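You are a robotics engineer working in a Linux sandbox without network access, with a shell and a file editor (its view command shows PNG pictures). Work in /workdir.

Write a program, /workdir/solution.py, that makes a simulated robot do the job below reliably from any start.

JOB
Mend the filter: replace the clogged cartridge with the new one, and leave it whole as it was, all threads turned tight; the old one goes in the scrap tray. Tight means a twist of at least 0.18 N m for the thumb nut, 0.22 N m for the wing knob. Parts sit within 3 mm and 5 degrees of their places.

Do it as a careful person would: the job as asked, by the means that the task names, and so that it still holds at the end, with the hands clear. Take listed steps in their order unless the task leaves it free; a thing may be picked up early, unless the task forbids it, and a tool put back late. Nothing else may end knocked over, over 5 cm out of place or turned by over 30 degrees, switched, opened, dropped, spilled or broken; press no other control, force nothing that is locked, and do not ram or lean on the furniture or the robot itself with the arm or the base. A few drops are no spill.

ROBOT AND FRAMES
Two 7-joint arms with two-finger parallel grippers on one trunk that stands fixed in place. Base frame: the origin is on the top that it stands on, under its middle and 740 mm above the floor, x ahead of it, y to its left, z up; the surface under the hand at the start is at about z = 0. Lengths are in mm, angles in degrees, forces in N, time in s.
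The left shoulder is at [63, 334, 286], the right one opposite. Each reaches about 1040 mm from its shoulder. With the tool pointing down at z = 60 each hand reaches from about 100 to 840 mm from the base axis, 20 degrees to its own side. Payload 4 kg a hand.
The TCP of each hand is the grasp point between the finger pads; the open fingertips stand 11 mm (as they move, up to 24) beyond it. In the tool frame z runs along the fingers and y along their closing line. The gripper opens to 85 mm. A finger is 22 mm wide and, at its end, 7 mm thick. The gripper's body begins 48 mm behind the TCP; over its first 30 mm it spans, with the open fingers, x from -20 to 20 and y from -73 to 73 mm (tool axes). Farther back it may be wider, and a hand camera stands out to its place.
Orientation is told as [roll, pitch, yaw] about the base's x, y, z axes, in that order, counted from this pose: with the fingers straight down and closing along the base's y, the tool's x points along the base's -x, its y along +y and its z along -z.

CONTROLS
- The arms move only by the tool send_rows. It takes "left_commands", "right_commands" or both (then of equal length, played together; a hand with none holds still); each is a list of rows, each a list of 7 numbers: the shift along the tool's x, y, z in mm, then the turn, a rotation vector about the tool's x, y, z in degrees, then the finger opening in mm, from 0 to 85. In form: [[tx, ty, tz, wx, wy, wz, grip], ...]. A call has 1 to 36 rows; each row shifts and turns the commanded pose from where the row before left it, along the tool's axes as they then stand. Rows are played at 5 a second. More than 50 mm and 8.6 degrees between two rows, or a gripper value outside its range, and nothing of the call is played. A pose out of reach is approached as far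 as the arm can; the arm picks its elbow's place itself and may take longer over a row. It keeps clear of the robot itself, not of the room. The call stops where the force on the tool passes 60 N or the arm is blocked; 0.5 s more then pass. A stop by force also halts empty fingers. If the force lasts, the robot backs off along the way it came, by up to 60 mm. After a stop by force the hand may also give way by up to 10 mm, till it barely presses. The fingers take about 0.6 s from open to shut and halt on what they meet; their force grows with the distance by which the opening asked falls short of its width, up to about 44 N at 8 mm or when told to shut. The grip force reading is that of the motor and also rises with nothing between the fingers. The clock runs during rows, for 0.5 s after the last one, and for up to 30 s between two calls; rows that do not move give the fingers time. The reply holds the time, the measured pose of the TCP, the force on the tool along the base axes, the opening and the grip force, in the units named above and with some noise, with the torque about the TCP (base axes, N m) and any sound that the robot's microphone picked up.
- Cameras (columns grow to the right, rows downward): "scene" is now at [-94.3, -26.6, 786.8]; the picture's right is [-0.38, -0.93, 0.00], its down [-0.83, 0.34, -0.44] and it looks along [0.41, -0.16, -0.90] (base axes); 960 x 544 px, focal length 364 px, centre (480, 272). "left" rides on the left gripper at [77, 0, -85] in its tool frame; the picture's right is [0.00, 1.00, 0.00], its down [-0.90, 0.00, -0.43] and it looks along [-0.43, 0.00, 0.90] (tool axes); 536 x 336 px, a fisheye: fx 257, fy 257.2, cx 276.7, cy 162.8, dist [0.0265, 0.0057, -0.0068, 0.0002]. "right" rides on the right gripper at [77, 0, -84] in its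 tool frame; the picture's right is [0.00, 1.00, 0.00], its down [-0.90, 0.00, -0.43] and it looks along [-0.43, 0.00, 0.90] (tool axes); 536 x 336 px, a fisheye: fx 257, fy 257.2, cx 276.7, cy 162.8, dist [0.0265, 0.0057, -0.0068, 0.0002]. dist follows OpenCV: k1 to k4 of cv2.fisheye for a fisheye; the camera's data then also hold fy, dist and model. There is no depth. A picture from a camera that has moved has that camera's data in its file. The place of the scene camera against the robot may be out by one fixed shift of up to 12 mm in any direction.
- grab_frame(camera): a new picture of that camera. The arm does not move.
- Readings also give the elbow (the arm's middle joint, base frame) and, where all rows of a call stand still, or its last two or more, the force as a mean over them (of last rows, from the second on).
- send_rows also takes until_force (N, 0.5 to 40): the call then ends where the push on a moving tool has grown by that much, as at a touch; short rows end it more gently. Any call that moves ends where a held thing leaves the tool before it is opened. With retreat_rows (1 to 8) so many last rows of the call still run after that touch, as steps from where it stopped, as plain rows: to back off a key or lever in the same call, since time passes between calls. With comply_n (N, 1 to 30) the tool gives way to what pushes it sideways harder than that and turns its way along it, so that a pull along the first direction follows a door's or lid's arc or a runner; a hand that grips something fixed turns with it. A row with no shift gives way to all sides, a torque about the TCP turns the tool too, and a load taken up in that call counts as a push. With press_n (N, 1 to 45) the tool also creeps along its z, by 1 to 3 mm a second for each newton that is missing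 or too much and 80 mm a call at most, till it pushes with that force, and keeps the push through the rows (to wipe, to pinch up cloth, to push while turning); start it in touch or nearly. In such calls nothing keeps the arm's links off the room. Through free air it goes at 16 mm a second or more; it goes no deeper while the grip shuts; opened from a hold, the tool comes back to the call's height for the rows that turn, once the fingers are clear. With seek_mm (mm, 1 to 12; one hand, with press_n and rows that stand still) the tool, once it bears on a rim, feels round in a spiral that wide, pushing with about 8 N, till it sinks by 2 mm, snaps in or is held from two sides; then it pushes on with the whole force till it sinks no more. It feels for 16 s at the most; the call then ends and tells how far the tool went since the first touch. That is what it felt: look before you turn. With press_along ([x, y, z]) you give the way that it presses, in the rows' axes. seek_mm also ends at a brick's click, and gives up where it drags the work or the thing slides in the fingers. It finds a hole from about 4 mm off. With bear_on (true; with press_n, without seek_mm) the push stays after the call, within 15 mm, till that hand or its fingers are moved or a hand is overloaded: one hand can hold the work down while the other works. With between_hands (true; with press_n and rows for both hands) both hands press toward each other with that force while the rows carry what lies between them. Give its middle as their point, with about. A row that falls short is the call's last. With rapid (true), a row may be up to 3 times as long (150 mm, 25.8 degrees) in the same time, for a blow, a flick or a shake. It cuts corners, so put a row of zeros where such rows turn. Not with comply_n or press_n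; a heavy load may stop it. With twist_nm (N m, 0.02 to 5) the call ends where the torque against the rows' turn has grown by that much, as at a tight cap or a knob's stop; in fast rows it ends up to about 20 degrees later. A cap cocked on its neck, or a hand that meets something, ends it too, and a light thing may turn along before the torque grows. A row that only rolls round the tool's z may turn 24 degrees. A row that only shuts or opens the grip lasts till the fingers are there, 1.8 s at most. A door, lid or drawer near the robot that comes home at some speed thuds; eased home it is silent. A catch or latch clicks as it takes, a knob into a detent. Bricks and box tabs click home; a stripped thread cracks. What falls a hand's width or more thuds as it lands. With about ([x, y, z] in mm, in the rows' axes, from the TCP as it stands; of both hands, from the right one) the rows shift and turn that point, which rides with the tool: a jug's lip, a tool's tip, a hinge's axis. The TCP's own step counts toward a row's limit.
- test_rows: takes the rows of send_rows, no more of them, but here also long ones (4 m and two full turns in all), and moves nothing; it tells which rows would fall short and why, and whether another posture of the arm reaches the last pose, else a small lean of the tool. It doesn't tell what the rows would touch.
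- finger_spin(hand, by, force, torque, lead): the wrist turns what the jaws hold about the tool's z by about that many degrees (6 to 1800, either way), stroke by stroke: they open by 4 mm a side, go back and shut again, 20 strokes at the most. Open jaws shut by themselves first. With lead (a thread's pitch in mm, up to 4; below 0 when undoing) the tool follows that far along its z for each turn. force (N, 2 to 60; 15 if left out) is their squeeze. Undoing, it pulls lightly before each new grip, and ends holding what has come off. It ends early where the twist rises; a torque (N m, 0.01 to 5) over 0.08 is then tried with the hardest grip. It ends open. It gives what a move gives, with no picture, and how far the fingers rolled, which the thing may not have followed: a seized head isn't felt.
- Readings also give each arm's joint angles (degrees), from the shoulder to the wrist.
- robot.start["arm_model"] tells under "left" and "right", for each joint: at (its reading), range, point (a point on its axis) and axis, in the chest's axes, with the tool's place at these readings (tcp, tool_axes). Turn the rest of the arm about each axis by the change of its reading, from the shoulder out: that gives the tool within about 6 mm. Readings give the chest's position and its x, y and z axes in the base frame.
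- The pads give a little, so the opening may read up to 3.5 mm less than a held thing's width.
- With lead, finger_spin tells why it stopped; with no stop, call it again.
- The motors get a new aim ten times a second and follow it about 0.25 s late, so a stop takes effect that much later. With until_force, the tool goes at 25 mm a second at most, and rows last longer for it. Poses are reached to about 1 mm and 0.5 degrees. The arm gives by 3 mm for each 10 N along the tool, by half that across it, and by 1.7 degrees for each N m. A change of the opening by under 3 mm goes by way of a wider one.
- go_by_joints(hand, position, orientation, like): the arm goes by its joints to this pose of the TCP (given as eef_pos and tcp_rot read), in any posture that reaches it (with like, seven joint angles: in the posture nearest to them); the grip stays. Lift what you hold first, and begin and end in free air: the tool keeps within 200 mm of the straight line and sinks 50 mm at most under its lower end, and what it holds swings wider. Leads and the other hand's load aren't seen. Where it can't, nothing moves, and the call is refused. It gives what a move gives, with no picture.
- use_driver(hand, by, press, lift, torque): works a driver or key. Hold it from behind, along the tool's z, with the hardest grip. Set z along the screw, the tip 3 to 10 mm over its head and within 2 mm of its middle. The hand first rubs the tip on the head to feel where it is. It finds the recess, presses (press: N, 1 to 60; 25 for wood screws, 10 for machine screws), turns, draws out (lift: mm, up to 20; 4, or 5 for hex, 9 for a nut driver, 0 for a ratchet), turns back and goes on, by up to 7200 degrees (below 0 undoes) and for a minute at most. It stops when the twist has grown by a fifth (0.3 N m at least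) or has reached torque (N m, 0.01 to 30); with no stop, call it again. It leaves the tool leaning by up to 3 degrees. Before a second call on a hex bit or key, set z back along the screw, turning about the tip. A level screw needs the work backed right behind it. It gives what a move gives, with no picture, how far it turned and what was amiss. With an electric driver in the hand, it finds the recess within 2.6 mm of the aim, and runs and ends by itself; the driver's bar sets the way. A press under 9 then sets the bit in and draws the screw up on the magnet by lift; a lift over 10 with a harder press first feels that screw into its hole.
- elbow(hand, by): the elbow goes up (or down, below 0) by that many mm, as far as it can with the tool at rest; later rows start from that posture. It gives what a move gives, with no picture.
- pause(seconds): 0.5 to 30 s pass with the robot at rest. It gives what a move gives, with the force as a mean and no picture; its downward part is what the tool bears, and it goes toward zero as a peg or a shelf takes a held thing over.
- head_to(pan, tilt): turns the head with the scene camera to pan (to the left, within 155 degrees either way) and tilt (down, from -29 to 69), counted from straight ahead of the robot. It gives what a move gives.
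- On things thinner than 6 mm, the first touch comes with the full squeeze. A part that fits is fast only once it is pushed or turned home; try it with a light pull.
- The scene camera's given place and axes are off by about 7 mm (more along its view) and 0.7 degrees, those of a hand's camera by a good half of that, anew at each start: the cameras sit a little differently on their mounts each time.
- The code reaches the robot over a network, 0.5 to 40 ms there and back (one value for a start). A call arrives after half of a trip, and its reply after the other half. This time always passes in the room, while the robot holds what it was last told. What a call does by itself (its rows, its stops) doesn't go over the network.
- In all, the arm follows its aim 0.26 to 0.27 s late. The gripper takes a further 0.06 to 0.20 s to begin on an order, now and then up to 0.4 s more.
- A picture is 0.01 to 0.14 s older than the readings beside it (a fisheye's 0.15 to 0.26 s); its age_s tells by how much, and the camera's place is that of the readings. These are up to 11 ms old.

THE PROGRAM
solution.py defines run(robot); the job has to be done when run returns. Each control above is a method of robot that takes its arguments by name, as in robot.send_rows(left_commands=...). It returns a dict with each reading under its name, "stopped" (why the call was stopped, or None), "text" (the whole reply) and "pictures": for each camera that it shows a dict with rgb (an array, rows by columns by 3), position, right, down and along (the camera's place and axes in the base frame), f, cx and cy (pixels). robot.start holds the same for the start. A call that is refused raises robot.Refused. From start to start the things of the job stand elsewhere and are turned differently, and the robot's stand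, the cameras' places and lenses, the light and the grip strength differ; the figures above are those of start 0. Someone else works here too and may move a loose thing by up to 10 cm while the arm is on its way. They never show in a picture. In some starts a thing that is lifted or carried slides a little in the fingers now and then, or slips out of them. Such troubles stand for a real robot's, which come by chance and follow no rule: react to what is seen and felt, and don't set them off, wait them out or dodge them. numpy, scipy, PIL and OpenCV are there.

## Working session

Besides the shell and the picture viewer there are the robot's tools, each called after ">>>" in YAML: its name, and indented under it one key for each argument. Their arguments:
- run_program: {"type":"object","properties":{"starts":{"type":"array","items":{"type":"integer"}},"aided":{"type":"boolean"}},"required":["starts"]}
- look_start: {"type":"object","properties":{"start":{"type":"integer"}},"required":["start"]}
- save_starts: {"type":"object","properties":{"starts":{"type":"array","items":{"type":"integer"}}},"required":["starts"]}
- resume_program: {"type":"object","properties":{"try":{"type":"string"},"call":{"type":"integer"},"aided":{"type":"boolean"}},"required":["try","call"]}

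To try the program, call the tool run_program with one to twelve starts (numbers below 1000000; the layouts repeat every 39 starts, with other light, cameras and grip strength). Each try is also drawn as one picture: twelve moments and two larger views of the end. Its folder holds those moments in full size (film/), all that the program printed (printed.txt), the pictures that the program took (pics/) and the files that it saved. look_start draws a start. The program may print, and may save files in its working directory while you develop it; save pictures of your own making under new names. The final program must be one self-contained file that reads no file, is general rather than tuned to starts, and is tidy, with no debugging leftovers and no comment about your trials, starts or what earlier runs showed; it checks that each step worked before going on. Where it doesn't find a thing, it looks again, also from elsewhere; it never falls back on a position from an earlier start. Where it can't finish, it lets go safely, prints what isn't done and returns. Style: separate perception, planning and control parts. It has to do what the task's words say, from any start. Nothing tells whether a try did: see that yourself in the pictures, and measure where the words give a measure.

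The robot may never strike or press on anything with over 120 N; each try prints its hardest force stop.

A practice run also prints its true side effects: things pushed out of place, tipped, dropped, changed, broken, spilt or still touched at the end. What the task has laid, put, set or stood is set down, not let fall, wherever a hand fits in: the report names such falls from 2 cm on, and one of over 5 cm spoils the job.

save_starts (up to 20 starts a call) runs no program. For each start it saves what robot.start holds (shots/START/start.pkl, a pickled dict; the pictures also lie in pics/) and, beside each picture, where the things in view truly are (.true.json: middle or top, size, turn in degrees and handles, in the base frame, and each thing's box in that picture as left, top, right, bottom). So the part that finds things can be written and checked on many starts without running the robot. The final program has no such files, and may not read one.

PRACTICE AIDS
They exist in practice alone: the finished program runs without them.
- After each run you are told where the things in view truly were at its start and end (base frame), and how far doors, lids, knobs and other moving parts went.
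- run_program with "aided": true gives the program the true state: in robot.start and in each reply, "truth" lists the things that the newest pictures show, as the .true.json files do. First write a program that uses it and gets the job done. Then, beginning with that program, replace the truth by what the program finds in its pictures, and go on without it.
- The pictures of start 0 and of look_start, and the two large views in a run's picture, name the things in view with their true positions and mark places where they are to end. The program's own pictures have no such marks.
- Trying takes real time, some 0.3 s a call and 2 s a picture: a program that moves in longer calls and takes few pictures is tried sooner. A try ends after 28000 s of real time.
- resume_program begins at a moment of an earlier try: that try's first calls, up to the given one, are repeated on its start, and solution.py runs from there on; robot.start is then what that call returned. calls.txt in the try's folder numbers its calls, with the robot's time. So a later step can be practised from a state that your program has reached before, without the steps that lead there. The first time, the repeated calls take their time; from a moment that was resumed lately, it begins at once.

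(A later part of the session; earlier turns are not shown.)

>>> run_program:
  starts: [3003,3005,3006,3007,3009,3010,3011,3013,3014,3017,3018,3021]

```text
start 3003: the program ran to its end; ended at 707 s after 289 calls; force stops 0; side effects: none; picture: runs/047_start3003/film.png
truly, at the start (base frame, mm): new cartridge middle [389.0, -147.0, 20.0], turned -105.0 degrees; filter bowl middle [215.0, 0.0, 72.0], turned -90.0 degrees; thumb nut middle [215.0, 0.0, 84.0], turned -90.0 degrees; wing knob middle [215.0, 0.0, 128.0], turned -90.0 degrees; clogged cartridge middle [215.0, 0.0, 55.0], turned -90.0 degrees; scrap tray top [270.0, -320.0, 4.0], turned -90.0 degrees; leaflet middle [579.0, -115.0, 133.0], turned -89.0 degrees; scrap tray middle [270.0, -320.0, 20.0], turned -90.0 degrees
truly, at the end (base frame, mm): new cartridge middle [215.0, -1.0, 55.0], turned 52.0 degrees; filter bowl middle [215.0, 1.0, 72.0], turned -46.0 degrees; thumb nut middle [215.0, 0.0, 84.0], turned -130.0 degrees; wing knob middle [215.0, 0.0, 128.0], turned -123.0 degrees; clogged cartridge middle [271.0, -320.0, 24.0], turned -45.0 degrees; scrap tray top [270.0, -320.0, 4.0], turned -90.0 degrees
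find the filter (0 s)
take off the wing knob (48 s)
take off the bowl (176 s)
take off the thumb nut (206 s)
put the clogged cartridge in the scrap tray (325 s)
fit the new cartridge (368 s)
turn the thumb nut tight (407 s)
fit the bowl (534 s)
turn the wing knob tight (564 s)
draw back (700 s)

start 3005: the program ran to its end; ended at 720 s after 289 calls; force stops 0; side effects: none; picture: runs/047_start3005/film.png
truly, at the start (base frame, mm): new cartridge middle [299.0, -164.0, 20.0], turned -22.0 degrees; filter bowl middle [215.0, 0.0, 72.0], turned -90.0 degrees; thumb nut middle [215.0, 0.0, 84.0], turned -90.0 degrees; wing knob middle [215.0, 0.0, 128.0], turned -90.0 degrees; clogged cartridge middle [215.0, 0.0, 55.0], turned -90.0 degrees; scrap tray top [270.0, -320.0, 4.0], turned -90.0 degrees; leaflet middle [631.0, 102.0, 133.0], turned -99.0 degrees
truly, at the end (base frame, mm): new cartridge middle [215.0, -1.0, 55.0], turned -26.0 degrees; filter bowl middle [216.0, -1.0, 72.0], turned -135.0 degrees; thumb nut middle [215.0, 0.0, 84.0], turned -141.0 degrees; wing knob middle [215.0, 0.0, 128.0], turned -102.0 degrees; clogged cartridge middle [271.0, -319.0, 24.0], turned -45.0 degrees; scrap tray top [270.0, -320.0, 4.0], turned -90.0 degrees
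find the filter (0 s)
take off the wing knob (51 s)
take off the bowl (176 s)
take off the thumb nut (207 s)
put the clogged cartridge in the scrap tray (326 s)
fit the new cartridge (370 s)
turn the thumb nut tight (403 s)
fit the bowl (540 s)
turn the wing knob tight (574 s)
draw back (712 s)

start 3006: the program ran to its end; ended at 779 s after 320 calls; force stops 0; side effects: none; picture: runs/047_start3006/film.png
truly, at the start (base frame, mm): new cartridge middle [114.0, -84.0, 20.0], turned 131.0 degrees; filter bowl middle [165.0, 50.0, 72.0], turned -90.0 degrees; thumb nut middle [165.0, 50.0, 84.0], turned -90.0 degrees; wing knob middle [165.0, 50.0, 128.0], turned -90.0 degrees; clogged cartridge middle [165.0, 50.0, 55.0], turned -90.0 degrees; scrap tray top [220.0, -270.0, 4.0], turned -90.0 degrees; leaflet middle [517.0, -69.0, 133.0], turned -99.0 degrees; scrap tray middle [220.0, -270.0, 20.0], turned -90.0 degrees
truly, at the end (base frame, mm): new cartridge middle [165.0, 50.0, 55.0], turned 77.0 degrees; filter bowl middle [165.0, 51.0, 72.0], turned -105.0 degrees; thumb nut middle [165.0, 50.0, 84.0], turned -39.0 degrees; wing knob middle [165.0, 50.0, 128.0], turned -92.0 degrees; clogged cartridge middle [222.0, -270.0, 24.0], turned 30.0 degrees; scrap tray top [220.0, -270.0, 4.0], turned -90.0 degrees
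find the filter (0 s)
take off the wing knob (47 s)
take off the bowl (172 s)
take off the thumb nut (197 s)
put the clogged cartridge in the scrap tray (316 s)
fit the new cartridge (366 s)
turn the thumb nut tight (396 s)
fit the bowl (597 s)
turn the wing knob tight (629 s)
draw back (770 s)

start 3007: the program ran to its end; ended at 814 s after 323 calls; force stops 0; side effects: none; picture: runs/047_start3007/film.png
truly, at the start (base frame, mm): new cartridge middle [162.0, -46.0, 20.0], turned -128.0 degrees; filter bowl middle [165.0, 100.0, 72.0], turned -90.0 degrees; thumb nut middle [165.0, 100.0, 84.0], turned -90.0 degrees; wing knob middle [165.0, 100.0, 128.0], turned -90.0 degrees; clogged cartridge middle [165.0, 100.0, 55.0], turned -90.0 degrees; scrap tray top [220.0, -220.0, 4.0], turned -90.0 degrees; leaflet middle [586.0, 111.0, 133.0], turned -89.0 degrees; scrap tray middle [220.0, -220.0, 20.0], turned -90.0 degrees
truly, at the end (base frame, mm): new cartridge middle [165.0, 99.0, 55.0], turned -106.0 degrees; filter bowl middle [164.0, 100.0, 72.0], turned -89.0 degrees; thumb nut middle [165.0, 100.0, 84.0], turned -82.0 degrees; wing knob middle [165.0, 100.0, 128.0], turned -107.0 degrees; clogged cartridge middle [222.0, -220.0, 24.0], turned 29.0 degrees; scrap tray top [220.0, -220.0, 4.0], turned -90.0 degrees
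find the filter (0 s)
take off the wing knob (50 s)
take off the bowl (179 s)
take off the thumb nut (206 s)
put the clogged cartridge in the scrap tray (325 s)
fit the new cartridge (382 s)
turn the thumb nut tight (468 s)
fit the bowl (623 s)
turn the wing knob tight (662 s)
draw back (804 s)

start 3009: the program ran to its end; ended at 708 s after 300 calls; force stops 0; side effects: none; picture: runs/047_start3009/film.png
truly, at the start (base frame, mm): new cartridge middle [659.0, 60.0, 20.0], turned -165.0 degrees; filter bowl middle [600.0, -85.0, 72.0], turned 0.0 degrees; thumb nut middle [600.0, -85.0, 84.0], turned 0.0 degrees; wing knob middle [600.0, -85.0, 128.0], turned 0.0 degrees; clogged cartridge middle [600.0, -85.0, 55.0], turned 0.0 degrees; scrap tray top [920.0, -30.0, 4.0], turned 0.0 degrees; leaflet middle [544.0, 310.0, 133.0], turned -16.0 degrees
truly, at the end (base frame, mm): new cartridge middle [599.0, -86.0, 55.0], turned -124.0 degrees; filter bowl middle [601.0, -86.0, 72.0], turned 5.0 degrees; thumb nut middle [600.0, -85.0, 84.0], turned -129.0 degrees; wing knob middle [600.0, -85.0, 128.0], turned -18.0 degrees; clogged cartridge middle [921.0, -30.0, 24.0], turned 30.0 degrees; scrap tray top [920.0, -30.0, 4.0], turned 0.0 degrees
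find the filter (0 s)
take off the wing knob (48 s)
take off the bowl (174 s)
take off the thumb nut (201 s)
put the clogged cartridge in the scrap tray (324 s)
fit the new cartridge (369 s)
turn the thumb nut tight (403 s)
fit the bowl (530 s)
turn the wing knob tight (560 s)
draw back (701 s)

start 3010: the program ran to its end; ended at 728 s after 295 calls; force stops 0; side effects: none; picture: runs/047_start3010/film.png
truly, at the start (base frame, mm): new cartridge middle [58.0, 94.0, 20.0], turned -90.0 degrees; filter bowl middle [215.0, 100.0, 72.0], turned -90.0 degrees; thumb nut middle [215.0, 100.0, 84.0], turned -90.0 degrees; wing knob middle [215.0, 100.0, 128.0], turned -90.0 degrees; clogged cartridge middle [215.0, 100.0, 55.0], turned -90.0 degrees; scrap tray top [270.0, -220.0, 4.0], turned -90.0 degrees; leaflet middle [533.0, 171.0, 133.0], turned -96.0 degrees; scrap tray middle [270.0, -220.0, 20.0], turned -90.0 degrees
truly, at the end (base frame, mm): new cartridge middle [215.0, 99.0, 55.0], turned 170.0 degrees; filter bowl middle [214.0, 100.0, 72.0], turned -105.0 degrees; thumb nut middle [215.0, 100.0, 84.0], turned -84.0 degrees; wing knob middle [215.0, 100.0, 128.0], turned -149.0 degrees; clogged cartridge middle [269.0, -220.0, 24.0], turned -135.0 degrees; scrap tray top [270.0, -220.0, 4.0], turned -90.0 degrees
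find the filter (0 s)
take off the wing knob (50 s)
take off the bowl (171 s)
take off the thumb nut (201 s)
put the clogged cartridge in the scrap tray (317 s)
fit the new cartridge (367 s)
turn the thumb nut tight (406 s)
fit the bowl (547 s)
turn the wing knob tight (580 s)
draw back (722 s)

start 3011: the program ran to its end; ended at 738 s after 307 calls; force stops 0; side effects: none; picture: runs/047_start3011/film.png
truly, at the start (base frame, mm): new cartridge middle [35.0, -210.0, 20.0], turned -168.0 degrees; filter bowl middle [215.0, 0.0, 72.0], turned -90.0 degrees; thumb nut middle [215.0, 0.0, 84.0], turned -90.0 degrees; wing knob middle [215.0, 0.0, 128.0], turned -90.0 degrees; clogged cartridge middle [215.0, 0.0, 55.0], turned -90.0 degrees; scrap tray top [280.0, -228.0, 4.0], turned 98.0 degrees; leaflet middle [588.0, -35.0, 133.0], turned -85.0 degrees; scrap tray middle [280.0, -228.0, 20.0], turned 98.0 degrees
truly, at the end (base frame, mm): new cartridge middle [215.0, 1.0, 55.0], turned 162.0 degrees; filter bowl middle [215.0, -1.0, 72.0], turned -91.0 degrees; thumb nut middle [215.0, 0.0, 84.0], turned -100.0 degrees; wing knob middle [215.0, 0.0, 128.0], turned -98.0 degrees; clogged cartridge middle [280.0, -227.0, 24.0], turned 23.0 degrees; scrap tray top [280.0, -228.0, 4.0], turned 98.0 degrees
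find the filter (0 s)
take off the wing knob (50 s)
take off the bowl (179 s)
take off the thumb nut (206 s)
put the clogged cartridge in the scrap tray (326 s)
fit the new cartridge (381 s)
turn the thumb nut tight (421 s)
fit the bowl (564 s)
turn the wing knob tight (597 s)
draw back (730 s)

start 3013: the program ran to its end; ended at 746 s after 288 calls; force stops 0; side effects: none; picture: runs/047_start3013/film.png
truly, at the start (base frame, mm): new cartridge middle [167.0, -74.0, 20.0], turned -125.0 degrees; filter bowl middle [215.0, 100.0, 72.0], turned -90.0 degrees; thumb nut middle [215.0, 100.0, 84.0], turned -90.0 degrees; wing knob middle [215.0, 100.0, 128.0], turned -90.0 degrees; clogged cartridge middle [215.0, 100.0, 55.0], turned -90.0 degrees; scrap tray top [270.0, -220.0, 4.0], turned -90.0 degrees; leaflet middle [626.0, -5.0, 133.0], turned -89.0 degrees; scrap tray middle [270.0, -220.0, 20.0], turned -90.0 degrees
truly, at the end (base frame, mm): new cartridge middle [215.0, 99.0, 55.0], turned -119.0 degrees; filter bowl middle [216.0, 101.0, 72.0], turned -90.0 degrees; thumb nut middle [215.0, 100.0, 84.0], turned -67.0 degrees; wing knob middle [215.0, 100.0, 128.0], turned -74.0 degrees; clogged cartridge middle [270.0, -220.0, 24.0], turned 30.0 degrees; scrap tray top [270.0, -220.0, 4.0], turned -90.0 degrees
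find the filter (0 s)
take off the wing knob (50 s)
take off the bowl (176 s)
take off the thumb nut (204 s)
put the clogged cartridge in the scrap tray (318 s)
fit the new cartridge (375 s)
turn the thumb nut tight (426 s)
fit the bowl (556 s)
turn the wing knob tight (585 s)
draw back (737 s)

start 3014: the program ran to its end; ended at 748 s after 292 calls; force stops 0; side effects: none; picture: runs/047_start3014/film.png
truly, at the start (base frame, mm): new cartridge middle [384.0, 38.0, 20.0], turned 104.0 degrees; filter bowl middle [215.0, 50.0, 72.0], turned -90.0 degrees; thumb nut middle [215.0, 50.0, 84.0], turned -90.0 degrees; wing knob middle [215.0, 50.0, 128.0], turned -90.0 degrees; clogged cartridge middle [215.0, 50.0, 55.0], turned -90.0 degrees; scrap tray top [227.0, -198.0, 4.0], turned -77.0 degrees; leaflet middle [581.0, 72.0, 133.0], turned -91.0 degrees; scrap tray middle [227.0, -198.0, 20.0], turned -77.0 degrees
truly, at the end (base frame, mm): new cartridge middle [215.0, 49.0, 55.0], turned 133.0 degrees; filter bowl middle [216.0, 50.0, 72.0], turned -120.0 degrees; thumb nut middle [215.0, 50.0, 84.0], turned -163.0 degrees; wing knob middle [215.0, 50.0, 128.0], turned -136.0 degrees; clogged cartridge middle [225.0, -200.0, 24.0], turned -32.0 degrees; scrap tray top [227.0, -198.0, 4.0], turned -77.0 degrees
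find the filter (0 s)
take off the wing knob (48 s)
take off the bowl (171 s)
take off the thumb nut (198 s)
put the clogged cartridge in the scrap tray (317 s)
fit the new cartridge (367 s)
turn the thumb nut tight (409 s)
fit the bowl (576 s)
turn the wing knob tight (610 s)
draw back (741 s)

start 3017: the program ran to its end; ended at 701 s after 298 calls; force stops 0; side effects: none; picture: runs/047_start3017/film.png
truly, at the start (base frame, mm): new cartridge middle [240.0, -137.0, 20.0], turned -27.0 degrees; filter bowl middle [265.0, 50.0, 72.0], turned -90.0 degrees; thumb nut middle [265.0, 50.0, 84.0], turned -90.0 degrees; wing knob middle [265.0, 50.0, 128.0], turned -90.0 degrees; clogged cartridge middle [265.0, 50.0, 55.0], turned -90.0 degrees; scrap tray top [320.0, -270.0, 4.0], turned -90.0 degrees; leaflet middle [698.0, 54.0, 133.0], turned -94.0 degrees; scrap tray middle [320.0, -270.0, 20.0], turned -90.0 degrees
truly, at the end (base frame, mm): new cartridge middle [265.0, 49.0, 55.0], turned -47.0 degrees; filter bowl middle [265.0, 51.0, 72.0], turned -92.0 degrees; thumb nut middle [265.0, 50.0, 84.0], turned -144.0 degrees; wing knob middle [265.0, 50.0, 128.0], turned -75.0 degrees; clogged cartridge middle [320.0, -270.0, 24.0], turned -45.0 degrees; scrap tray top [320.0, -270.0, 4.0], turned -90.0 degrees
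find the filter (0 s)
take off the wing knob (46 s)
take off the bowl (166 s)
take off the thumb nut (194 s)
put the clogged cartridge in the scrap tray (312 s)
fit the new cartridge (359 s)
turn the thumb nut tight (390 s)
fit the bowl (527 s)
turn the wing knob tight (561 s)
draw back (694 s)

start 3018: the program ran to its end; ended at 409 s after 156 calls; force stops 0; side effects: none; picture: runs/047_start3018/film.png
truly, at the start (base frame, mm): new cartridge middle [202.0, -28.0, 20.0], turned -132.0 degrees; filter bowl middle [115.0, 150.0, 72.0], turned -90.0 degrees; thumb nut middle [115.0, 150.0, 84.0], turned -90.0 degrees; wing knob middle [115.0, 150.0, 128.0], turned -90.0 degrees; clogged cartridge middle [115.0, 150.0, 55.0], turned -90.0 degrees; scrap tray top [170.0, -170.0, 4.0], turned -90.0 degrees; leaflet middle [424.0, 239.0, 133.0], turned -87.0 degrees; scrap tray middle [170.0, -170.0, 20.0], turned -90.0 degrees
truly, at the end (base frame, mm): new cartridge middle [202.0, -28.0, 20.0], turned -132.0 degrees; filter bowl middle [340.0, -120.0, 44.0], turned -106.0 degrees; thumb nut middle [239.0, 106.0, 10.0], turned 38.0 degrees; wing knob middle [226.0, 280.0, 12.0], turned 8.0 degrees; clogged cartridge middle [-33.0, 177.0, 20.0], turned -90.0 degrees; scrap tray top [170.0, -170.0, 4.0], turned -90.0 degrees
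find the filter (0 s)
take off the wing knob (50 s)
take off the bowl (172 s)
take off the thumb nut (201 s)
  the thumb nut slipped from the fingers
put the clogged cartridge in the scrap tray (347 s)
  there is no safe way for the arm
  there is no safe way for the arm
  there is no safe way for the arm
  there is no safe way for the arm
  there is no safe way for the arm
  there is no safe way for the arm
  there is no safe way for the arm
  there is no safe way for the arm
  there is no safe way for the arm
  there is no safe way for the arm
  there is no safe way for the arm
  there is no safe way for the arm
  there is no safe way for the arm
  there is no safe way for the arm
  there is no safe way for the arm
  there is no safe way for the arm
  there is no safe way for the arm
  there is no safe way for the arm
  there is no safe way for the arm
Stopped: the clogged cartridge could not be brought to its place. Not done: put the clogged cartridge in the scrap tray; fit the new cartridge; turn the thumb nut tight; fit the bowl; turn the wing knob tight; draw back.

start 3021: the program ran to its end; ended at 833 s after 336 calls; force stops 0; side effects: none; picture: runs/047_start3021/film.png
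truly, at the start (base frame, mm): new cartridge middle [696.0, 39.0, 20.0], turned 172.0 degrees; filter bowl middle [600.0, -85.0, 72.0], turned 0.0 degrees; thumb nut middle [600.0, -85.0, 84.0], turned 0.0 degrees; wing knob middle [600.0, -85.0, 128.0], turned 0.0 degrees; clogged cartridge middle [600.0, -85.0, 55.0], turned 0.0 degrees; scrap tray top [920.0, -30.0, 4.0], turned 0.0 degrees; leaflet middle [610.0, 235.0, 133.0], turned -14.0 degrees
truly, at the end (base frame, mm): new cartridge middle [600.0, -84.0, 55.0], turned 154.0 degrees; filter bowl middle [599.0, -85.0, 72.0], turned 8.0 degrees; thumb nut middle [600.0, -85.0, 84.0], turned -70.0 degrees; wing knob middle [600.0, -85.0, 128.0], turned -23.0 degrees; clogged cartridge middle [922.0, -30.0, 24.0], turned 30.0 degrees; scrap tray top [920.0, -30.0, 4.0], turned 0.0 degrees
find the filter (0 s)
take off the wing knob (48 s)
  the wing knob slipped from the fingers
take off the bowl (236 s)
take off the thumb nut (269 s)
put the clogged cartridge in the scrap tray (388 s)
fit the new cartridge (436 s)
turn the thumb nut tight (468 s)
fit the bowl (601 s)
  the bowl slipped from the fingers
turn the wing knob tight (681 s)
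draw back (825 s)
```

```bash
cd /workdir && ls && wc -l src/* solution.py && diff solution.py solution_v5.py && echo same; ls runs | tail -15
```

```text
brk.py
brk2.py
brk3.py
cam.py
core.py
dbg.sh
dev.py
ed.py
exp.py
flip.py
gauge.py
kin.py
lg.py
lib0.py
mk.py
mont.py
only_survey.py
pics
res.py
runs
sab.py
shots
slide.py
solution.py
solution_v5.py
src
src_v1
src_v2
src_v3
src_v4
start0
t1.py
t10.py
t11.py
t12.py
t13.py
t14.py
t15.py
t16.py
t17.py
t18.py
t19.py
t2.py
t20.py
t21.py
t22.py
t23.py
t24.py
t25.py
t26.py
t27.py
t28.py
t29.py
t3.py
t30.py
t31.py
t32.py
t33.py
t34.py
t35.py
t4.py
t5.py
t6.py
t7.py
t8.py
t9.py
t_util.py
tab.py
tri.py
   276 src/a_base.py
   434 src/b_see.py
   279 src/c_plan.py
   673 src/d_control.py
  1647 solution.py
  3309 total
same
046_start2037
046_start2041
046_start2045
047_start3003
047_start3005
047_start3006
047_start3007
047_start3009
047_start3010
047_start3011
047_start3013
047_start3014
047_start3017
047_start3018
047_start3021
```

```bash
cd /workdir && cat src/c_plan.py
```

```text
# ======================================================================================
# Planning
# ======================================================================================

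class World:
    """What is known of the things. A part that is held, or lost, has no place."""

    UNKNOWN_TOP = 275.0

    def __init__(self):
        self.filter = None
        self.table = None
        self.places = {}
        self.last_known = {}
        self.tight = set()

    def lose(self, part, xy=None):
        place = self.places.pop(part, None)
        self.last_known[part] = place.xy if xy is None else xy

    def things(self, without=None):
        """Everything that is known, with its place."""
        return [(FILTER, self.filter)] + [(part, place) for part, place in self.places.items() if part is not without]

    def on_rod(self, part):
        place = self.places[part]
        return np.linalg.norm(place.xy - self.filter.xy) < 5 and place.tilt < 8

    def is_fitted(self, part):
        seated = self.on_rod(part) and self.places[part].z < part.seat + 3
        return seated and (part in self.tight or not part.pitch)

    def is_parked(self, part):
        place = self.places[part]
        return place.tilt < 8 and place.z < 3 and self.distance(place.origin, (part,)) > part.radius + 20

    def is_scrapped(self, part):
        middle = self.places[TRAY].inverse.put(self.places[part].put(part.middle))
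        return (np.abs(middle[:2]) < np.subtract(TRAY_SIDES, 15)).all() and middle[2] < TRAY.height

    def is_near(self, point, within=650.0):
        return np.linalg.norm(point[:2] - self.filter.xy) < within

    def may_rest_at(self, point):
        """Whether a loose part can lie there: on the table, or higher up on the filter."""
        if point[2] > 0:
            return self.is_near(point, HEAD_RADIUS + 10)
        return self.is_near(point) and self.table.open_radius(point[:2]) > -25

    def blocks(self, without=()):
        """Upright blocks with round corners: (place, half sides, corner radius, top).
        Leaving out the filter leaves out all that is on its rod, but not its plate and barbs."""
        blocks = [(self.filter, PLATE[:2], 0, 10), (self.filter, (97, 9), 0, 26)]
        if FILTER not in without:
            blocks += [(self.filter, (0, 0), HEAD_RADIUS, HEAD_TOP), (self.filter, (0, 0), 4, ROD_TOP)]
        for part, place in self.places.items():
            if part in without or FILTER in without and self.on_rod(part):
                continue
            points, middle = place.put(part.points), place.put(part.middle)
            radius = np.linalg.norm((points - middle)[:, :2], axis=1).max()
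            shape = (TRAY_SIDES, 0) if part is TRAY else ((0, 0), radius)
            blocks.append((Place.upright(middle, 0, place.yaw), *shape, points[:, 2].max()))
        return blocks

    def _asides(self, points, without=()):
        """For each block, how far the points are beside it, and its top."""
        for place, halves, radius, top in self.blocks(without):
            beyond = np.abs((points - place.origin) @ place.axes)[..., :2] - halves
            yield np.linalg.norm(np.maximum(beyond, 0), axis=-1) + np.minimum(beyond.max(-1), 0) - radius, top

    def distance(self, points, without=()):
        """From the points to the nearest thing on the table; below zero within one."""
        unknown = self.table.open_radius(points[..., :2]), self.UNKNOWN_TOP
        distances = []
        for aside, top in [unknown, *self._asides(points, without)]:
            above = points[..., 2] - top
            outside = np.hypot(np.maximum(aside, 0), np.maximum(above, 0))
            distances.append(outside + np.minimum(np.maximum(aside, above), 0))
        return np.min(distances, 0)

    def headroom(self, points, radii):
        """By how much balls must go up to pass over the table and the known things near them,
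        even if the load has slid down in the fingers."""
        tops = [np.where(aside < radii + 25, top, 10.0) for aside, top in self._asides(points)]
        return np.max(tops, 0) + SLIDE + 14 + radii - points[..., 2]


TRAVEL = 190.0                                          # the height at which an empty hand gets about
SLIDE = 22.0                                            # by which a part may slide down and still be held
TRAY_LEANS = (OLD.lean, OLD.lean + 10, OLD.lean + 20)   # leaning farther reaches farther
CLOSE_LOOK, WIDE_LOOK = (-48, 0, 176), (25, 0, 300)     # points of the tool's frame that its camera sees well


def raised(pose, z):
    return np.r_[pose[:2], z, pose[3:]]


def densify(routes, step, angle):
    """Poses along routes (..., waypoints, 5), at most `step` mm and `angle` degrees apart."""
    poses = []
    for start, end in zip(np.moveaxis(routes, -2, 0), np.moveaxis(routes, -2, 0)[1:]):
        change = end - start
        count = max(np.linalg.norm(change[..., :3], axis=-1).max() / step,
                    np.linalg.norm(change[..., 3:], axis=-1).max() / angle)
        poses += [start + share * change for share in np.linspace(0, 1, int(np.ceil(count - 1e-6)) + 1)[1:]]
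    return np.stack(poses or [routes[..., -1, :]], -2)


def approaches(goal, leans=(0,), yaw=0.0, period=0.0, point=(0, 0, 0)):
    """Poses that bring a point of the tool to the goal, at each lean and each yaw that fits."""
    yaws, leans = (grid.ravel() for grid in np.meshgrid(yaw + np.arange(0, 360, period or 15.0), leans))
    return np.c_[goal - tool_axes(yaws, leans) @ np.array(point, float), yaws, leans]


def viewpoints(spot, table, close):
    """Poses from which the hand's camera sees a spot, and their penalties. The wrist is to stay over the table."""
    poses = approaches([*spot, 20], (0, 20, 35, 50), point=WIDE_LOOK)
    penalties = 8 * np.abs(poses[:, 4] - 35)
    if close:
        near = approaches([*spot, 30], (0, 25, 45), point=CLOSE_LOOK)
        poses, penalties = np.vstack([near, poses]), np.r_[6 * near[:, 4], 400 + penalties]
    wrists = (poses[:, :3] - 200 * tool_axes(poses[:, 3], poses[:, 4])[..., 2])[:, :2]
    return poses, penalties + 2000 * ((table.open_radius(wrists) < 0) | (wrists[:, 0] < 0))


def usual_grasps(part, place):
    return approaches([*place.xy, place.z + part.grip], (part.lean,), place.yaw, part.period)


def righting_lean(part, place, poses):
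    """The lean at which a part, taken at these poses, comes upright. One that is upside down goes onto its side."""
    axis = place.axes[:, 2]
    by = np.degrees(np.arctan2(-heading(poses[..., 3]) @ axis[:2], axis[2]))
    return poses[..., 4] + wrap(by - 30) + 30 - part.lying * place.is_upturned


def releasing_lean(part, righting):
    """As near to the righting lean as the table lets the hand come."""
    return np.clip(righting, -30, 65 if part.grip < 50 else 80)


def recovering_grasps(part, place):
    """Grasps for a part that lies anyhow, each one's penalty, and the width that they hold.
    The fingers close across the part's axis, so that a change of lean stands it up."""
    toppled = place.tilt > 50
    height, aside, width = (place.is_upturned and part.rim or part.handle) if toppled else (part.grip, 0, part.width)
    tip = finger_tip(width)
    yaw = place.yaw + 90 * toppled if part.period and abs(place.tilt - 90) > 60 else bearing(place.axes[:, 2])
    period = 180.0 if part.period or abs(place.tilt - 90) < 80 else 0.0
    poses = np.vstack([approaches(place.put([0, 0, height]), (-40, -30, -15, 0, 15, 35, 45, 60), yaw, period,
                                  (0, side, (tip - 9) * toppled)) for side in {aside, -aside}])
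    lean, ground = np.radians(poses[:, 4]), max(place.lowest(part.points), 0.0)
    poses[:, 2] = np.maximum(poses[:, 2], ground + 1.5 + tip * np.cos(lean) + 11 * np.abs(np.sin(lean)))
    righting = righting_lean(part, place, poses)
    if not toppled:
        return poses, 15 * np.abs(righting - part.lean), width
    left_over = np.abs(righting - releasing_lean(part, righting))
    too_wide = (2 * part.radius > 85) * np.maximum(np.abs(righting) - 95, 0)
    return poses, 0.5 * np.abs(righting) + 8 * np.maximum(left_over - 15, 0) + 200 * too_wide, width


class Planner:
    """Chooses among routes for one arm by following each with the arm's model."""

    UNFIT = 6000.0      # a route that costs more would hit something or leave the arm's reach
    RISKY = 1200.0      # a route that costs more is not worth a picture
    CRAMPED = 600.0     # a route that costs more is taken slowly
    STROKE = 180.0

    def __init__(self, kinematics, world, robot_balls):
        self.kinematics, self.world, self.robot_balls = kinematics, world, robot_balls

    def costs(self, joints, routes, without=()):
        """For each route: nearness to joint limits and obstacles, elbow swing, and turning time."""
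        kinematics, count = self.kinematics, len(routes)
        joints = np.tile(joints, (count, 1))
        spare, clear, miss, swing = np.full(count, 99.0), np.full(count, 99.0), np.zeros(count), np.zeros(count)
        for poses in densify(routes, 45, 20).transpose(1, 0, 2):
            joints = kinematics.follow(kinematics.follow(joints, poses), poses)
            tcp, balls = kinematics.balls(joints)
            room = np.minimum(joints - kinematics.limits[:, 0], kinematics.limits[:, 1] - joints)
            bent_wrist = joints[:, 5] * np.sign(kinematics.zero[5]) + 5
            spare = np.minimum.reduce([spare, bent_wrist, (room * [1, 1, 1, 3, 1, 1.5, 1]).min(1)])
            miss = np.maximum(miss, np.linalg.norm(tcp - poses[:, :3], axis=1))
            clear = np.minimum(clear, self._clearance(balls, without))
            swing = np.maximum(swing, np.abs(kinematics.elbow_swing(joints)))
        turning = np.abs(np.diff(routes[..., 3:], axis=1)).sum((1, 2))
        return (4 * np.maximum(20 - spare, 0) ** 2 + 0.5 * np.maximum(35 - clear, 0) ** 2
                + 60 * np.maximum(-clear, 0) + 200 * np.maximum(miss - 3, 0)
                + 0.01 * np.maximum(swing - 100, 0) ** 2 + 0.1 * turning
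                + joints ** 2 @ [0.001, 0, 0.001, 0, 0.005, 0, 0.003])

    def joints_after(self, joints, route):
        joints = joints[None]
        for pose in densify(route, 20, 8):
            joints = self.kinematics.follow(self.kinematics.follow(joints, pose[None]), pose[None])
        return joints[0]

    def _clearance(self, balls, without):
        centres, radii, hand = balls[..., :3], balls[..., 3], len(Kinematics.HAND)
        gaps = [self.world.distance(centres, without) - radii, centres[:, 4:, 2] - radii[:, 4:] + 15]
        for own, others in ((balls, self.robot_balls), (balls[:, :hand], self.kinematics.base_balls())):
            between = np.linalg.norm(own[..., None, :3] - others[:, :3], axis=-1) - own[..., 3:] - others[:, 3]
            gaps.append(between.min(-1) - 10)
        return np.concatenate(gaps, 1).min(1)

    def route(self, joints, here, ends, without=(), penalties=None, load=None):
        """The best way up, across, and down to one of the end poses, and its cost.
        Without penalties, the first of the ends has the lean that is liked best.
        A load, given as points in the tool's frame, is carried as low as the things on the way allow."""
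        penalties = 8 * np.abs(ends[:, 4] - ends[0, 4]) if penalties is None else penalties
        turns = (ends[:, 3] - here[3]) % 360 - [[0], [360]]
        ways, rows = np.nonzero(np.abs(turns) < 340)
        ends, penalties = np.c_[ends[rows, :3], here[3] + turns[ways, rows], ends[rows, 4]], penalties[rows]
        count = 3 if load is None else 3 + int(np.linalg.norm(ends[:, :2] - here[:2], axis=1).max() / 30)
        floor = np.array([-np.inf, -np.inf, TRAVEL if load is None else 0.0, -np.inf, -np.inf])
        across = np.linspace(np.maximum(here, floor), np.maximum(ends, floor), count, axis=1)
        if abs(here[4]) + np.abs(ends[:, 4]).max() > 5:
            upright = across.copy()
            upright[..., 4] *= np.abs(np.linspace(-1, 1, count))
            across, ends, penalties = np.vstack([across, upright]), np.tile(ends, (2, 1)), np.tile(penalties, 2)
        if load is not None:
            balls = np.vstack([Kinematics.HAND, np.c_[load, np.zeros(len(load))]])
            centres = balls[:, :3] @ tool_axes(across[..., 3], across[..., 4]).swapaxes(-1, -2) + across[..., None, :3]
            least = across[..., 2] + self.world.headroom(centres, balls[:, 3]).max(-1)
            across[..., 2] = np.maximum(across[..., 2], ndimage.maximum_filter1d(least, 3, axis=1))
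        routes = np.concatenate([across, ends[:, None]], 1)
        costs = self.costs(joints, routes, without) + penalties
        return np.vstack([here, routes[costs.argmin()]]), costs.min()

    def stroke_end(self, joints, here, way):
        """The yaw at which half-turn strokes one way (+1 undoes) had best end."""
        ends = here[3] + way * np.arange(0, 1.2 * self.STROKE, 15.0)
        routes = np.array([[here] + [[*here[:3], end - way * back, 0] for back in (0, self.STROKE, self.STROKE / 2)]
                           for end in ends])
        return ends[self.costs(joints, routes, (FILTER,)).argmin()]

    def parking_spots(self, part):
        """Bare spots near the filter where the arm can work on the part from above, the best first."""
        world = self.world
        spots = np.vstack([world.filter.xy + radius * heading(np.arange(0, 360, 10.0))
                           for radius in np.arange(130, 460, 20)])
        low, high = (np.c_[spots, np.full(len(spots), z)] for z in (0.0, 85.0))
        fixed = np.vstack([self.robot_balls, self.kinematics.base_balls()])
        fixed = fixed[fixed[:, 2] < 350]
        from_robot = (np.linalg.norm(spots[:, None] - fixed[:, :2], axis=-1) - fixed[:, 3]).min(1)
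        reach = np.linalg.norm(spots - self.kinematics.shoulder[:2], axis=1)
        shortfalls = [part.radius + 55 - world.distance(low), part.radius + 70 - world.distance(high),
                      130 - from_robot, 130 - world.table.open_radius(spots), 330 - reach, reach - 640,
                      100 - spots[:, 0], 3 * (part.radius + 25 - world.table.bare_radius(spots))]
        costs = np.linalg.norm(spots - world.filter.xy, axis=1) + 4 * np.maximum(shortfalls, 0).sum(0)
        return spots[np.argsort(costs + 5000 * (shortfalls[0] > 25))]

    def parking(self, joints, here, part, middle, z, lean, load, shunned):
        """The poses that bring a held part's middle over the best spot that the arm gets to with ease."""
        tried, taken = [], list(shunned)
        for spot in self.parking_spots(part):
            if all(np.linalg.norm(spot - other) > 70 for other in taken):
                ends = approaches([*spot, 0], (lean,), point=middle)
                ends[:, 2] = z
                tried.append((self.route(joints, here, ends, load=load)[1], ends))
                taken.append(spot)
                if tried[-1][0] < 250 or len(tried) == 8:
                    break
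        return min(tried, key=lambda pair: pair[0])[1]

    def job_cost(self, joints, here):
        """How hard it is for this arm to reach the filter, the tray and the new cartridge."""
        places = self.world.places
        route, total = self.route(joints, here, usual_grasps(NUT, places[NUT]), (FILTER,))
        joints, here = self.joints_after(joints, route), route[-1]
        total = 4 * total + self.route(joints, here, usual_grasps(OLD, places[OLD]), (FILTER,))[1]
        for part, leans in ((TRAY, TRAY_LEANS), (NEW, (NEW.lean,))):
            if part in places:
                ends = approaches([*places[part].xy, NEW.grip], leans)
                total += self.route(joints, here, ends, (part, FILTER))[1]
        return total
```

```bash
cd /workdir && cat src/a_base.py; cat runs/047_start3018/printed.txt | head -60
```

```text
"""Mend the pump inlet filter: swap its cartridge and turn both threads tight.

The file has four parts: what is known of the things, perception, planning and control.
Lengths are in mm, angles in degrees. A tool pose is (x, y, z, yaw, lean): the fingers
close across the yaw's direction, and the wrist leans towards it.
"""
import contextlib
import itertools
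from dataclasses import dataclass

import cv2
import numpy as np
from scipy import ndimage
from scipy.optimize import least_squares
from scipy.spatial.transform import Rotation


class Trouble(Exception):
    """A step of the job could not be done."""


class NoWay(Trouble):
    """The arm cannot get there safely."""


class Lost(Trouble):
    """The part is no longer between the fingers."""


# ======================================================================================
# Geometry and the things of the job
# ======================================================================================

def wrap(angle, period=360.0):
    return (angle + period / 2) % period - period / 2


def heading(angle):
    angle = np.radians(angle)
    return np.stack([np.cos(angle), np.sin(angle)], -1)


def bearing(vector):
    return np.degrees(np.arctan2(vector[1], vector[0]))


def turn(axis, angle):
    return Rotation.from_euler(axis, angle, degrees=True).as_matrix()


def tool_axes(yaw, lean):
    """The tool's x, y and z as columns; takes arrays as well."""
    yaw, lean = np.broadcast_arrays(np.radians(yaw), np.radians(lean))
    cy, sy, cl, sl = np.cos(yaw), np.sin(yaw), np.cos(lean), np.sin(lean)
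    rows = [[-cl * cy, -sy, -sl * cy], [-cl * sy, cy, -sl * sy], [sl, 0 * sl, -cl]]
    return np.stack([np.stack(row, -1) for row in rows], -2)


def ring(radius, z, count=32):
    return np.c_[radius * heading(np.arange(count) * 360.0 / count), np.full(count, float(z))]


def cylinder(radius, bottom, top):
    return np.vstack([ring(radius, bottom), ring(radius, top)])


def rectangle(half_x, half_y, z, count=6):
    corners = np.array([[1, 1], [-1, 1], [-1, -1], [1, -1], [1, 1]]) * [half_x, half_y]
    outline = np.vstack([np.linspace(a, b, count, endpoint=False) for a, b in zip(corners, corners[1:])])
    return np.c_[outline, np.full(len(outline), float(z))]


def box(half_x, half_y, bottom, top):
    return np.vstack([rectangle(half_x, half_y, bottom), rectangle(half_x, half_y, top)])


def round_box(half_x, half_y, radius, bottom, top):
    corners = box(half_x - radius, half_y - radius, bottom, top)[::6]
    return (corners[:, None] + ring(radius, 0, 12)).reshape(-1, 3)


def finger_tip(gap):
    """How far the fingertips stand beyond the TCP at this opening."""
    return 11 + 13 * np.sqrt(max(0.0, 1 - (gap / 85) ** 2))


@dataclass
class Place:
    """Where a thing is: the middle of its foot, and its axes as columns."""
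    origin: np.ndarray
    axes: np.ndarray

    @classmethod
    def upright(cls, xy, z=0.0, yaw=0.0):
        return cls(np.array([xy[0], xy[1], z], float), turn("z", yaw))

    @classmethod
    def of_tool(cls, pose):
        return cls(np.array(pose[:3], float), tool_axes(pose[3], pose[4]))

    @property
    def xy(self):
        return self.origin[:2]

    @property
    def z(self):
        return self.origin[2]

    @property
    def yaw(self):
        return bearing(self.axes[:, 0])

    @property
    def tilt(self):
        return np.degrees(np.arccos(np.clip(self.axes[2, 2], -1, 1)))

    @property
    def is_upturned(self):
        return self.tilt > 150

    @property
    def tool_pose(self):
        axes = self.axes
        return np.r_[self.origin, bearing(axes[:, 1]) - 90, np.degrees(np.arctan2(axes[2, 0], -axes[2, 2]))]

    @property
    def inverse(self):
        return Place(-self.origin @ self.axes, self.axes.T)

    def __matmul__(self, other):
        return Place(self.put(other.origin), self.axes @ other.axes)

    def lowest(self, points):
        return self.put(points)[:, 2].min()

    def put(self, points):
        return np.asarray(points) @ self.axes.T + self.origin

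    def nudged(self, change, about=np.zeros(3)):
        """Shifted, and turned about a point by a rotation vector, all in its own axes."""
        spin = Rotation.from_rotvec(change[3:6], degrees=True).as_matrix()
        return self @ Place(change[:3] + about - spin @ about, spin)

    def apart(self, other):
        """The distance and the angle between two places."""
        angle = Rotation.from_matrix(self.axes.T @ other.axes).magnitude()
        return np.linalg.norm(self.origin - other.origin), np.degrees(angle)


@dataclass(eq=False)
class Part:
    """A thing of the job. Its own frame has the origin in the middle of its foot, z up."""
    name: str
    marks: dict             # the convex pieces that show each of its colours
    veils: tuple = ()       # pieces of no telling colour; with those of the first colour, they are all of it
    seat: float = 0.0       # height of its foot in the whole filter
    entry: float = 0.0      # height of its foot where, on its way down, it first needs to be centred
    grip: float = 0.0       # height of the TCP over its foot
    lean: float = 0.0       # of the hand that holds it
    width: float = 0.0      # between the fingers
    opening: float = 0.0    # that goes round it
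    handle: tuple = ()      # where it is taken when it has toppled: height, distance from its axis, and width
    rim: tuple = ()         # the same, if it stands upside down and the handle is out of reach
    lying: float = 90.0     # the tilt at which it rests on its side
    pitch: float = 0.0      # of its thread
    travel: float = 0.0     # along its thread, from seated to free
    twist: float = 0.0      # N m from which it is tight
    firm: float = 0.0       # N m to which it is turned
    likeness: float = 0.55  # the least score of a fit that shows it
    period: float = 0.0     # of the yaws at which the hand fits it; 0 if it is round
    has_top: bool = True    # False if it is the same either way up

    def __post_init__(self):
        self.solids = [*next(iter(self.marks.values())), *self.veils]
        self.points = np.vstack(self.solids)
        self.radius = np.linalg.norm(self.points[:, :2], axis=1).max()
        self.height = self.points[:, 2].max()
        self.middle = np.array([0.0, 0.0, self.height / 2])


REACH = 1150.0              # nothing farther from the robot belongs to the job
TRAY_FLOOR = 4.0
TRAY_SIDES = (73.0, 63.5)   # half lengths
PLATE = (75.0, 65.0, 4.0)   # half length along the hose barbs, half width, thickness
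HEAD_RADIUS = 50.0
HEAD_TOP = 35.0
ROD_TOP = 130.0

FILTER = Part("filter", {
    "slate": [box(*PLATE[:2], 0, 8), cylinder(HEAD_RADIUS, 0, HEAD_TOP)],
    "brass": [box(24, 9, 8, 26) + [side * 73, 0, 0] for side in (-1, 1)],
    "black": [cylinder(HEAD_RADIUS, 0, HEAD_TOP), cylinder(4, 0, ROD_TOP)]})
KNOB = Part("wing knob", {
    "red": [np.vstack([ring(11.1, 0), ring(8.7, 23)]), np.vstack([box(20.6, 3.3, 8, 23), box(23, 3.3, 12, 21.4)])]},
    seat=116, entry=ROD_TOP, grip=27, width=20, opening=60, handle=(17, 0, 46),
    pitch=1.0, travel=6.2, twist=0.22, firm=0.7, period=180)
BOWL = Part("bowl", {
    "glass": [np.vstack([ring(47.5, 0), ring(46.4, 69), ring(42, 72)]), cylinder(16.7, 70, 88.5)],
    "black": [cylinder(16.7, 70, 88.5)]},
    seat=28, entry=60, grip=99, width=34, opening=62, handle=(88, 0, 34), rim=(10, 46, 3), likeness=0.42)
NUT = Part("thumb nut", {"brass": [cylinder(25, 0, 3.3), cylinder(12.7, 0, 19)]},
           seat=75, entry=ROD_TOP, grip=29, width=24.5, opening=42, handle=(2, 0, 50), lying=125,
           pitch=1.25, travel=7.8, twist=0.18, firm=0.36)
CARTRIDGE = dict(seat=HEAD_TOP, entry=45, grip=27, lean=35, width=55.3, opening=80, handle=(20, 0, 57),
                 has_top=False)
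OLD = Part("clogged cartridge", {"black": [cylinder(28.9, 0, 40)]}, **CARTRIDGE)
NEW = Part("new cartridge", {"black": [cylinder(28.9, 0, 5), cylinder(28.9, 35, 40)]},
           veils=(cylinder(27.5, 5, 35),), **CARTRIDGE)
TRAY = Part("scrap tray", {"yellow": [round_box(*TRAY_SIDES, 6, 0, 39)]}, period=90)


class Kinematics:
    """One arm's joints and links; all methods work on many postures at once."""

    HAND = np.array([[0, 45, -8, 14], [0, -45, -8, 14], [0, 52, -38, 20], [0, -52, -38, 20],
                     [0, 50, -65, 24], [0, -50, -65, 24], [0, 0, -70, 26], [0, 0, -110, 42],
                     [77, 0, -85, 20], [50, 0, -105, 20], [55, 25, -160, 28], [55, -25, -160, 28],
                     [0, 0, -150, 46], [0, 0, -200, 48], [0, 0, -255, 48]], float)

    def __init__(self, start, side):
        model = start["arm_model"][side]
        chest, origin = np.array(start["chest axes"]).T, np.array(start["chest position"])
        self.zero = np.array(model["at"], float)
        self.limits = np.array(model["range"], float)
        self.points = np.array(model["point"]) @ chest.T + origin
        self.directions = np.array(model["axis"]) @ chest.T
        self.directions /= np.linalg.norm(self.directions, axis=1, keepdims=True)
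        self.tcp = chest @ model["tcp"] + origin
        self.axes = chest @ np.array(model["tool_axes"]).T
        self.shoulder = self.points[1]

    def forward(self, joints):
        """The TCP, the tool's axes, and a point and the direction of each joint's axis."""
        spin, shift = np.tile(np.eye(3), (len(joints), 1, 1)), np.zeros((len(joints), 3))
        points, directions = [], []
        for point, direction, angle in zip(self.points, self.directions, np.radians(joints - self.zero).T):
            points.append(spin @ point + shift)
            directions.append(spin @ direction)
            spin = spin @ Rotation.from_rotvec(np.outer(angle, direction)).as_matrix()
            shift = points[-1] - spin @ point
        return spin @ self.tcp + shift, spin @ self.axes, np.stack(points, 1), np.stack(directions, 1)

    def follow(self, joints, poses):
        """One step of least joint motion towards the poses, as the arm's controller takes it."""
        tcp, axes, points, directions = self.forward(joints)
        jacobian = np.concatenate([np.cross(directions, tcp[:, None] - points) / 1000, directions], 2)
        twist = tool_axes(poses[:, 3], poses[:, 4]) @ axes.transpose(0, 2, 1)
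        error = np.c_[(poses[:, :3] - tcp) / 1000, Rotation.from_matrix(twist).as_rotvec()]
        gram = jacobian.transpose(0, 2, 1) @ jacobian + 2e-5 * np.eye(6)
        return joints + np.degrees(jacobian @ np.linalg.solve(gram, error[..., None]))[..., 0]

    def balls(self, joints):
        """The TCP, and balls (x, y, z, radius) that stand for the hand, forearm and upper arm."""
        tcp, axes, points, _ = self.forward(joints)
        hand = self.HAND[:, :3] @ axes.transpose(0, 2, 1) + tcp[:, None]
        share = np.linspace(0, 1, 7)[:-1, None]
        links = [points[:, [a]] + share * (points[:, [b]] - points[:, [a]]) for a, b in ((5, 3), (3, 1))]
        radii = np.r_[self.HAND[:, 3], np.full(2 * len(share), 54.0)]
        centres = np.concatenate([hand, *links], 1)
        return tcp, np.concatenate([centres, np.tile(radii[:, None], (len(joints), 1, 1))], 2)

    def elbow_swing(self, joints):
        """How far the elbow is from the upright plane through the shoulder and the wrist."""
        points = self.forward(joints)[2]
        wrist, elbow = (points[:, joint, :2] - points[:, 1, :2] for joint in (5, 3))
        return (wrist[:, 0] * elbow[:, 1] - wrist[:, 1] * elbow[:, 0]) / np.linalg.norm(wrist, axis=1)

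    def base_balls(self):
        return np.array([[*self.shoulder[:2], z, 54.0] for z in np.linspace(0, self.shoulder[2], 8)])


def stand_balls():
    """Balls that stand for the post between the arms and the pole that carries the head."""
    post = [[0, 0, 25, 54], [45, 0, 92, 30], [10, 0, 92, 32], [-30, 0, 70, 45]]
    pole = np.linspace([-20, 0, 120, 24], [-150, 0, 660, 24], 20)
    return np.vstack([post, pole])
find the filter (0 s)
take off the wing knob (50 s)
take off the bowl (172 s)
take off the thumb nut (201 s)
  the thumb nut slipped from the fingers
put the clogged cartridge in the scrap tray (347 s)
  there is no safe way for the arm
  there is no safe way for the arm
  there is no safe way for the arm
  there is no safe way for the arm
  there is no safe way for the arm
  there is no safe way for the arm
  there is no safe way for the arm
  there is no safe way for the arm
  there is no safe way for the arm
  there is no safe way for the arm
  there is no safe way for the arm
  there is no safe way for the arm
  there is no safe way for the arm
  there is no safe way for the arm
  there is no safe way for the arm
  there is no safe way for the arm
  there is no safe way for the arm
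  there is no safe way for the arm
  there is no safe way for the arm
Stopped: the clogged cartridge could not be brought to its place. Not done: put the clogged cartridge in the scrap tray; fit the new cartridge; turn the thumb nut tight; fit the bowl; turn the wing knob tight; draw back.
```

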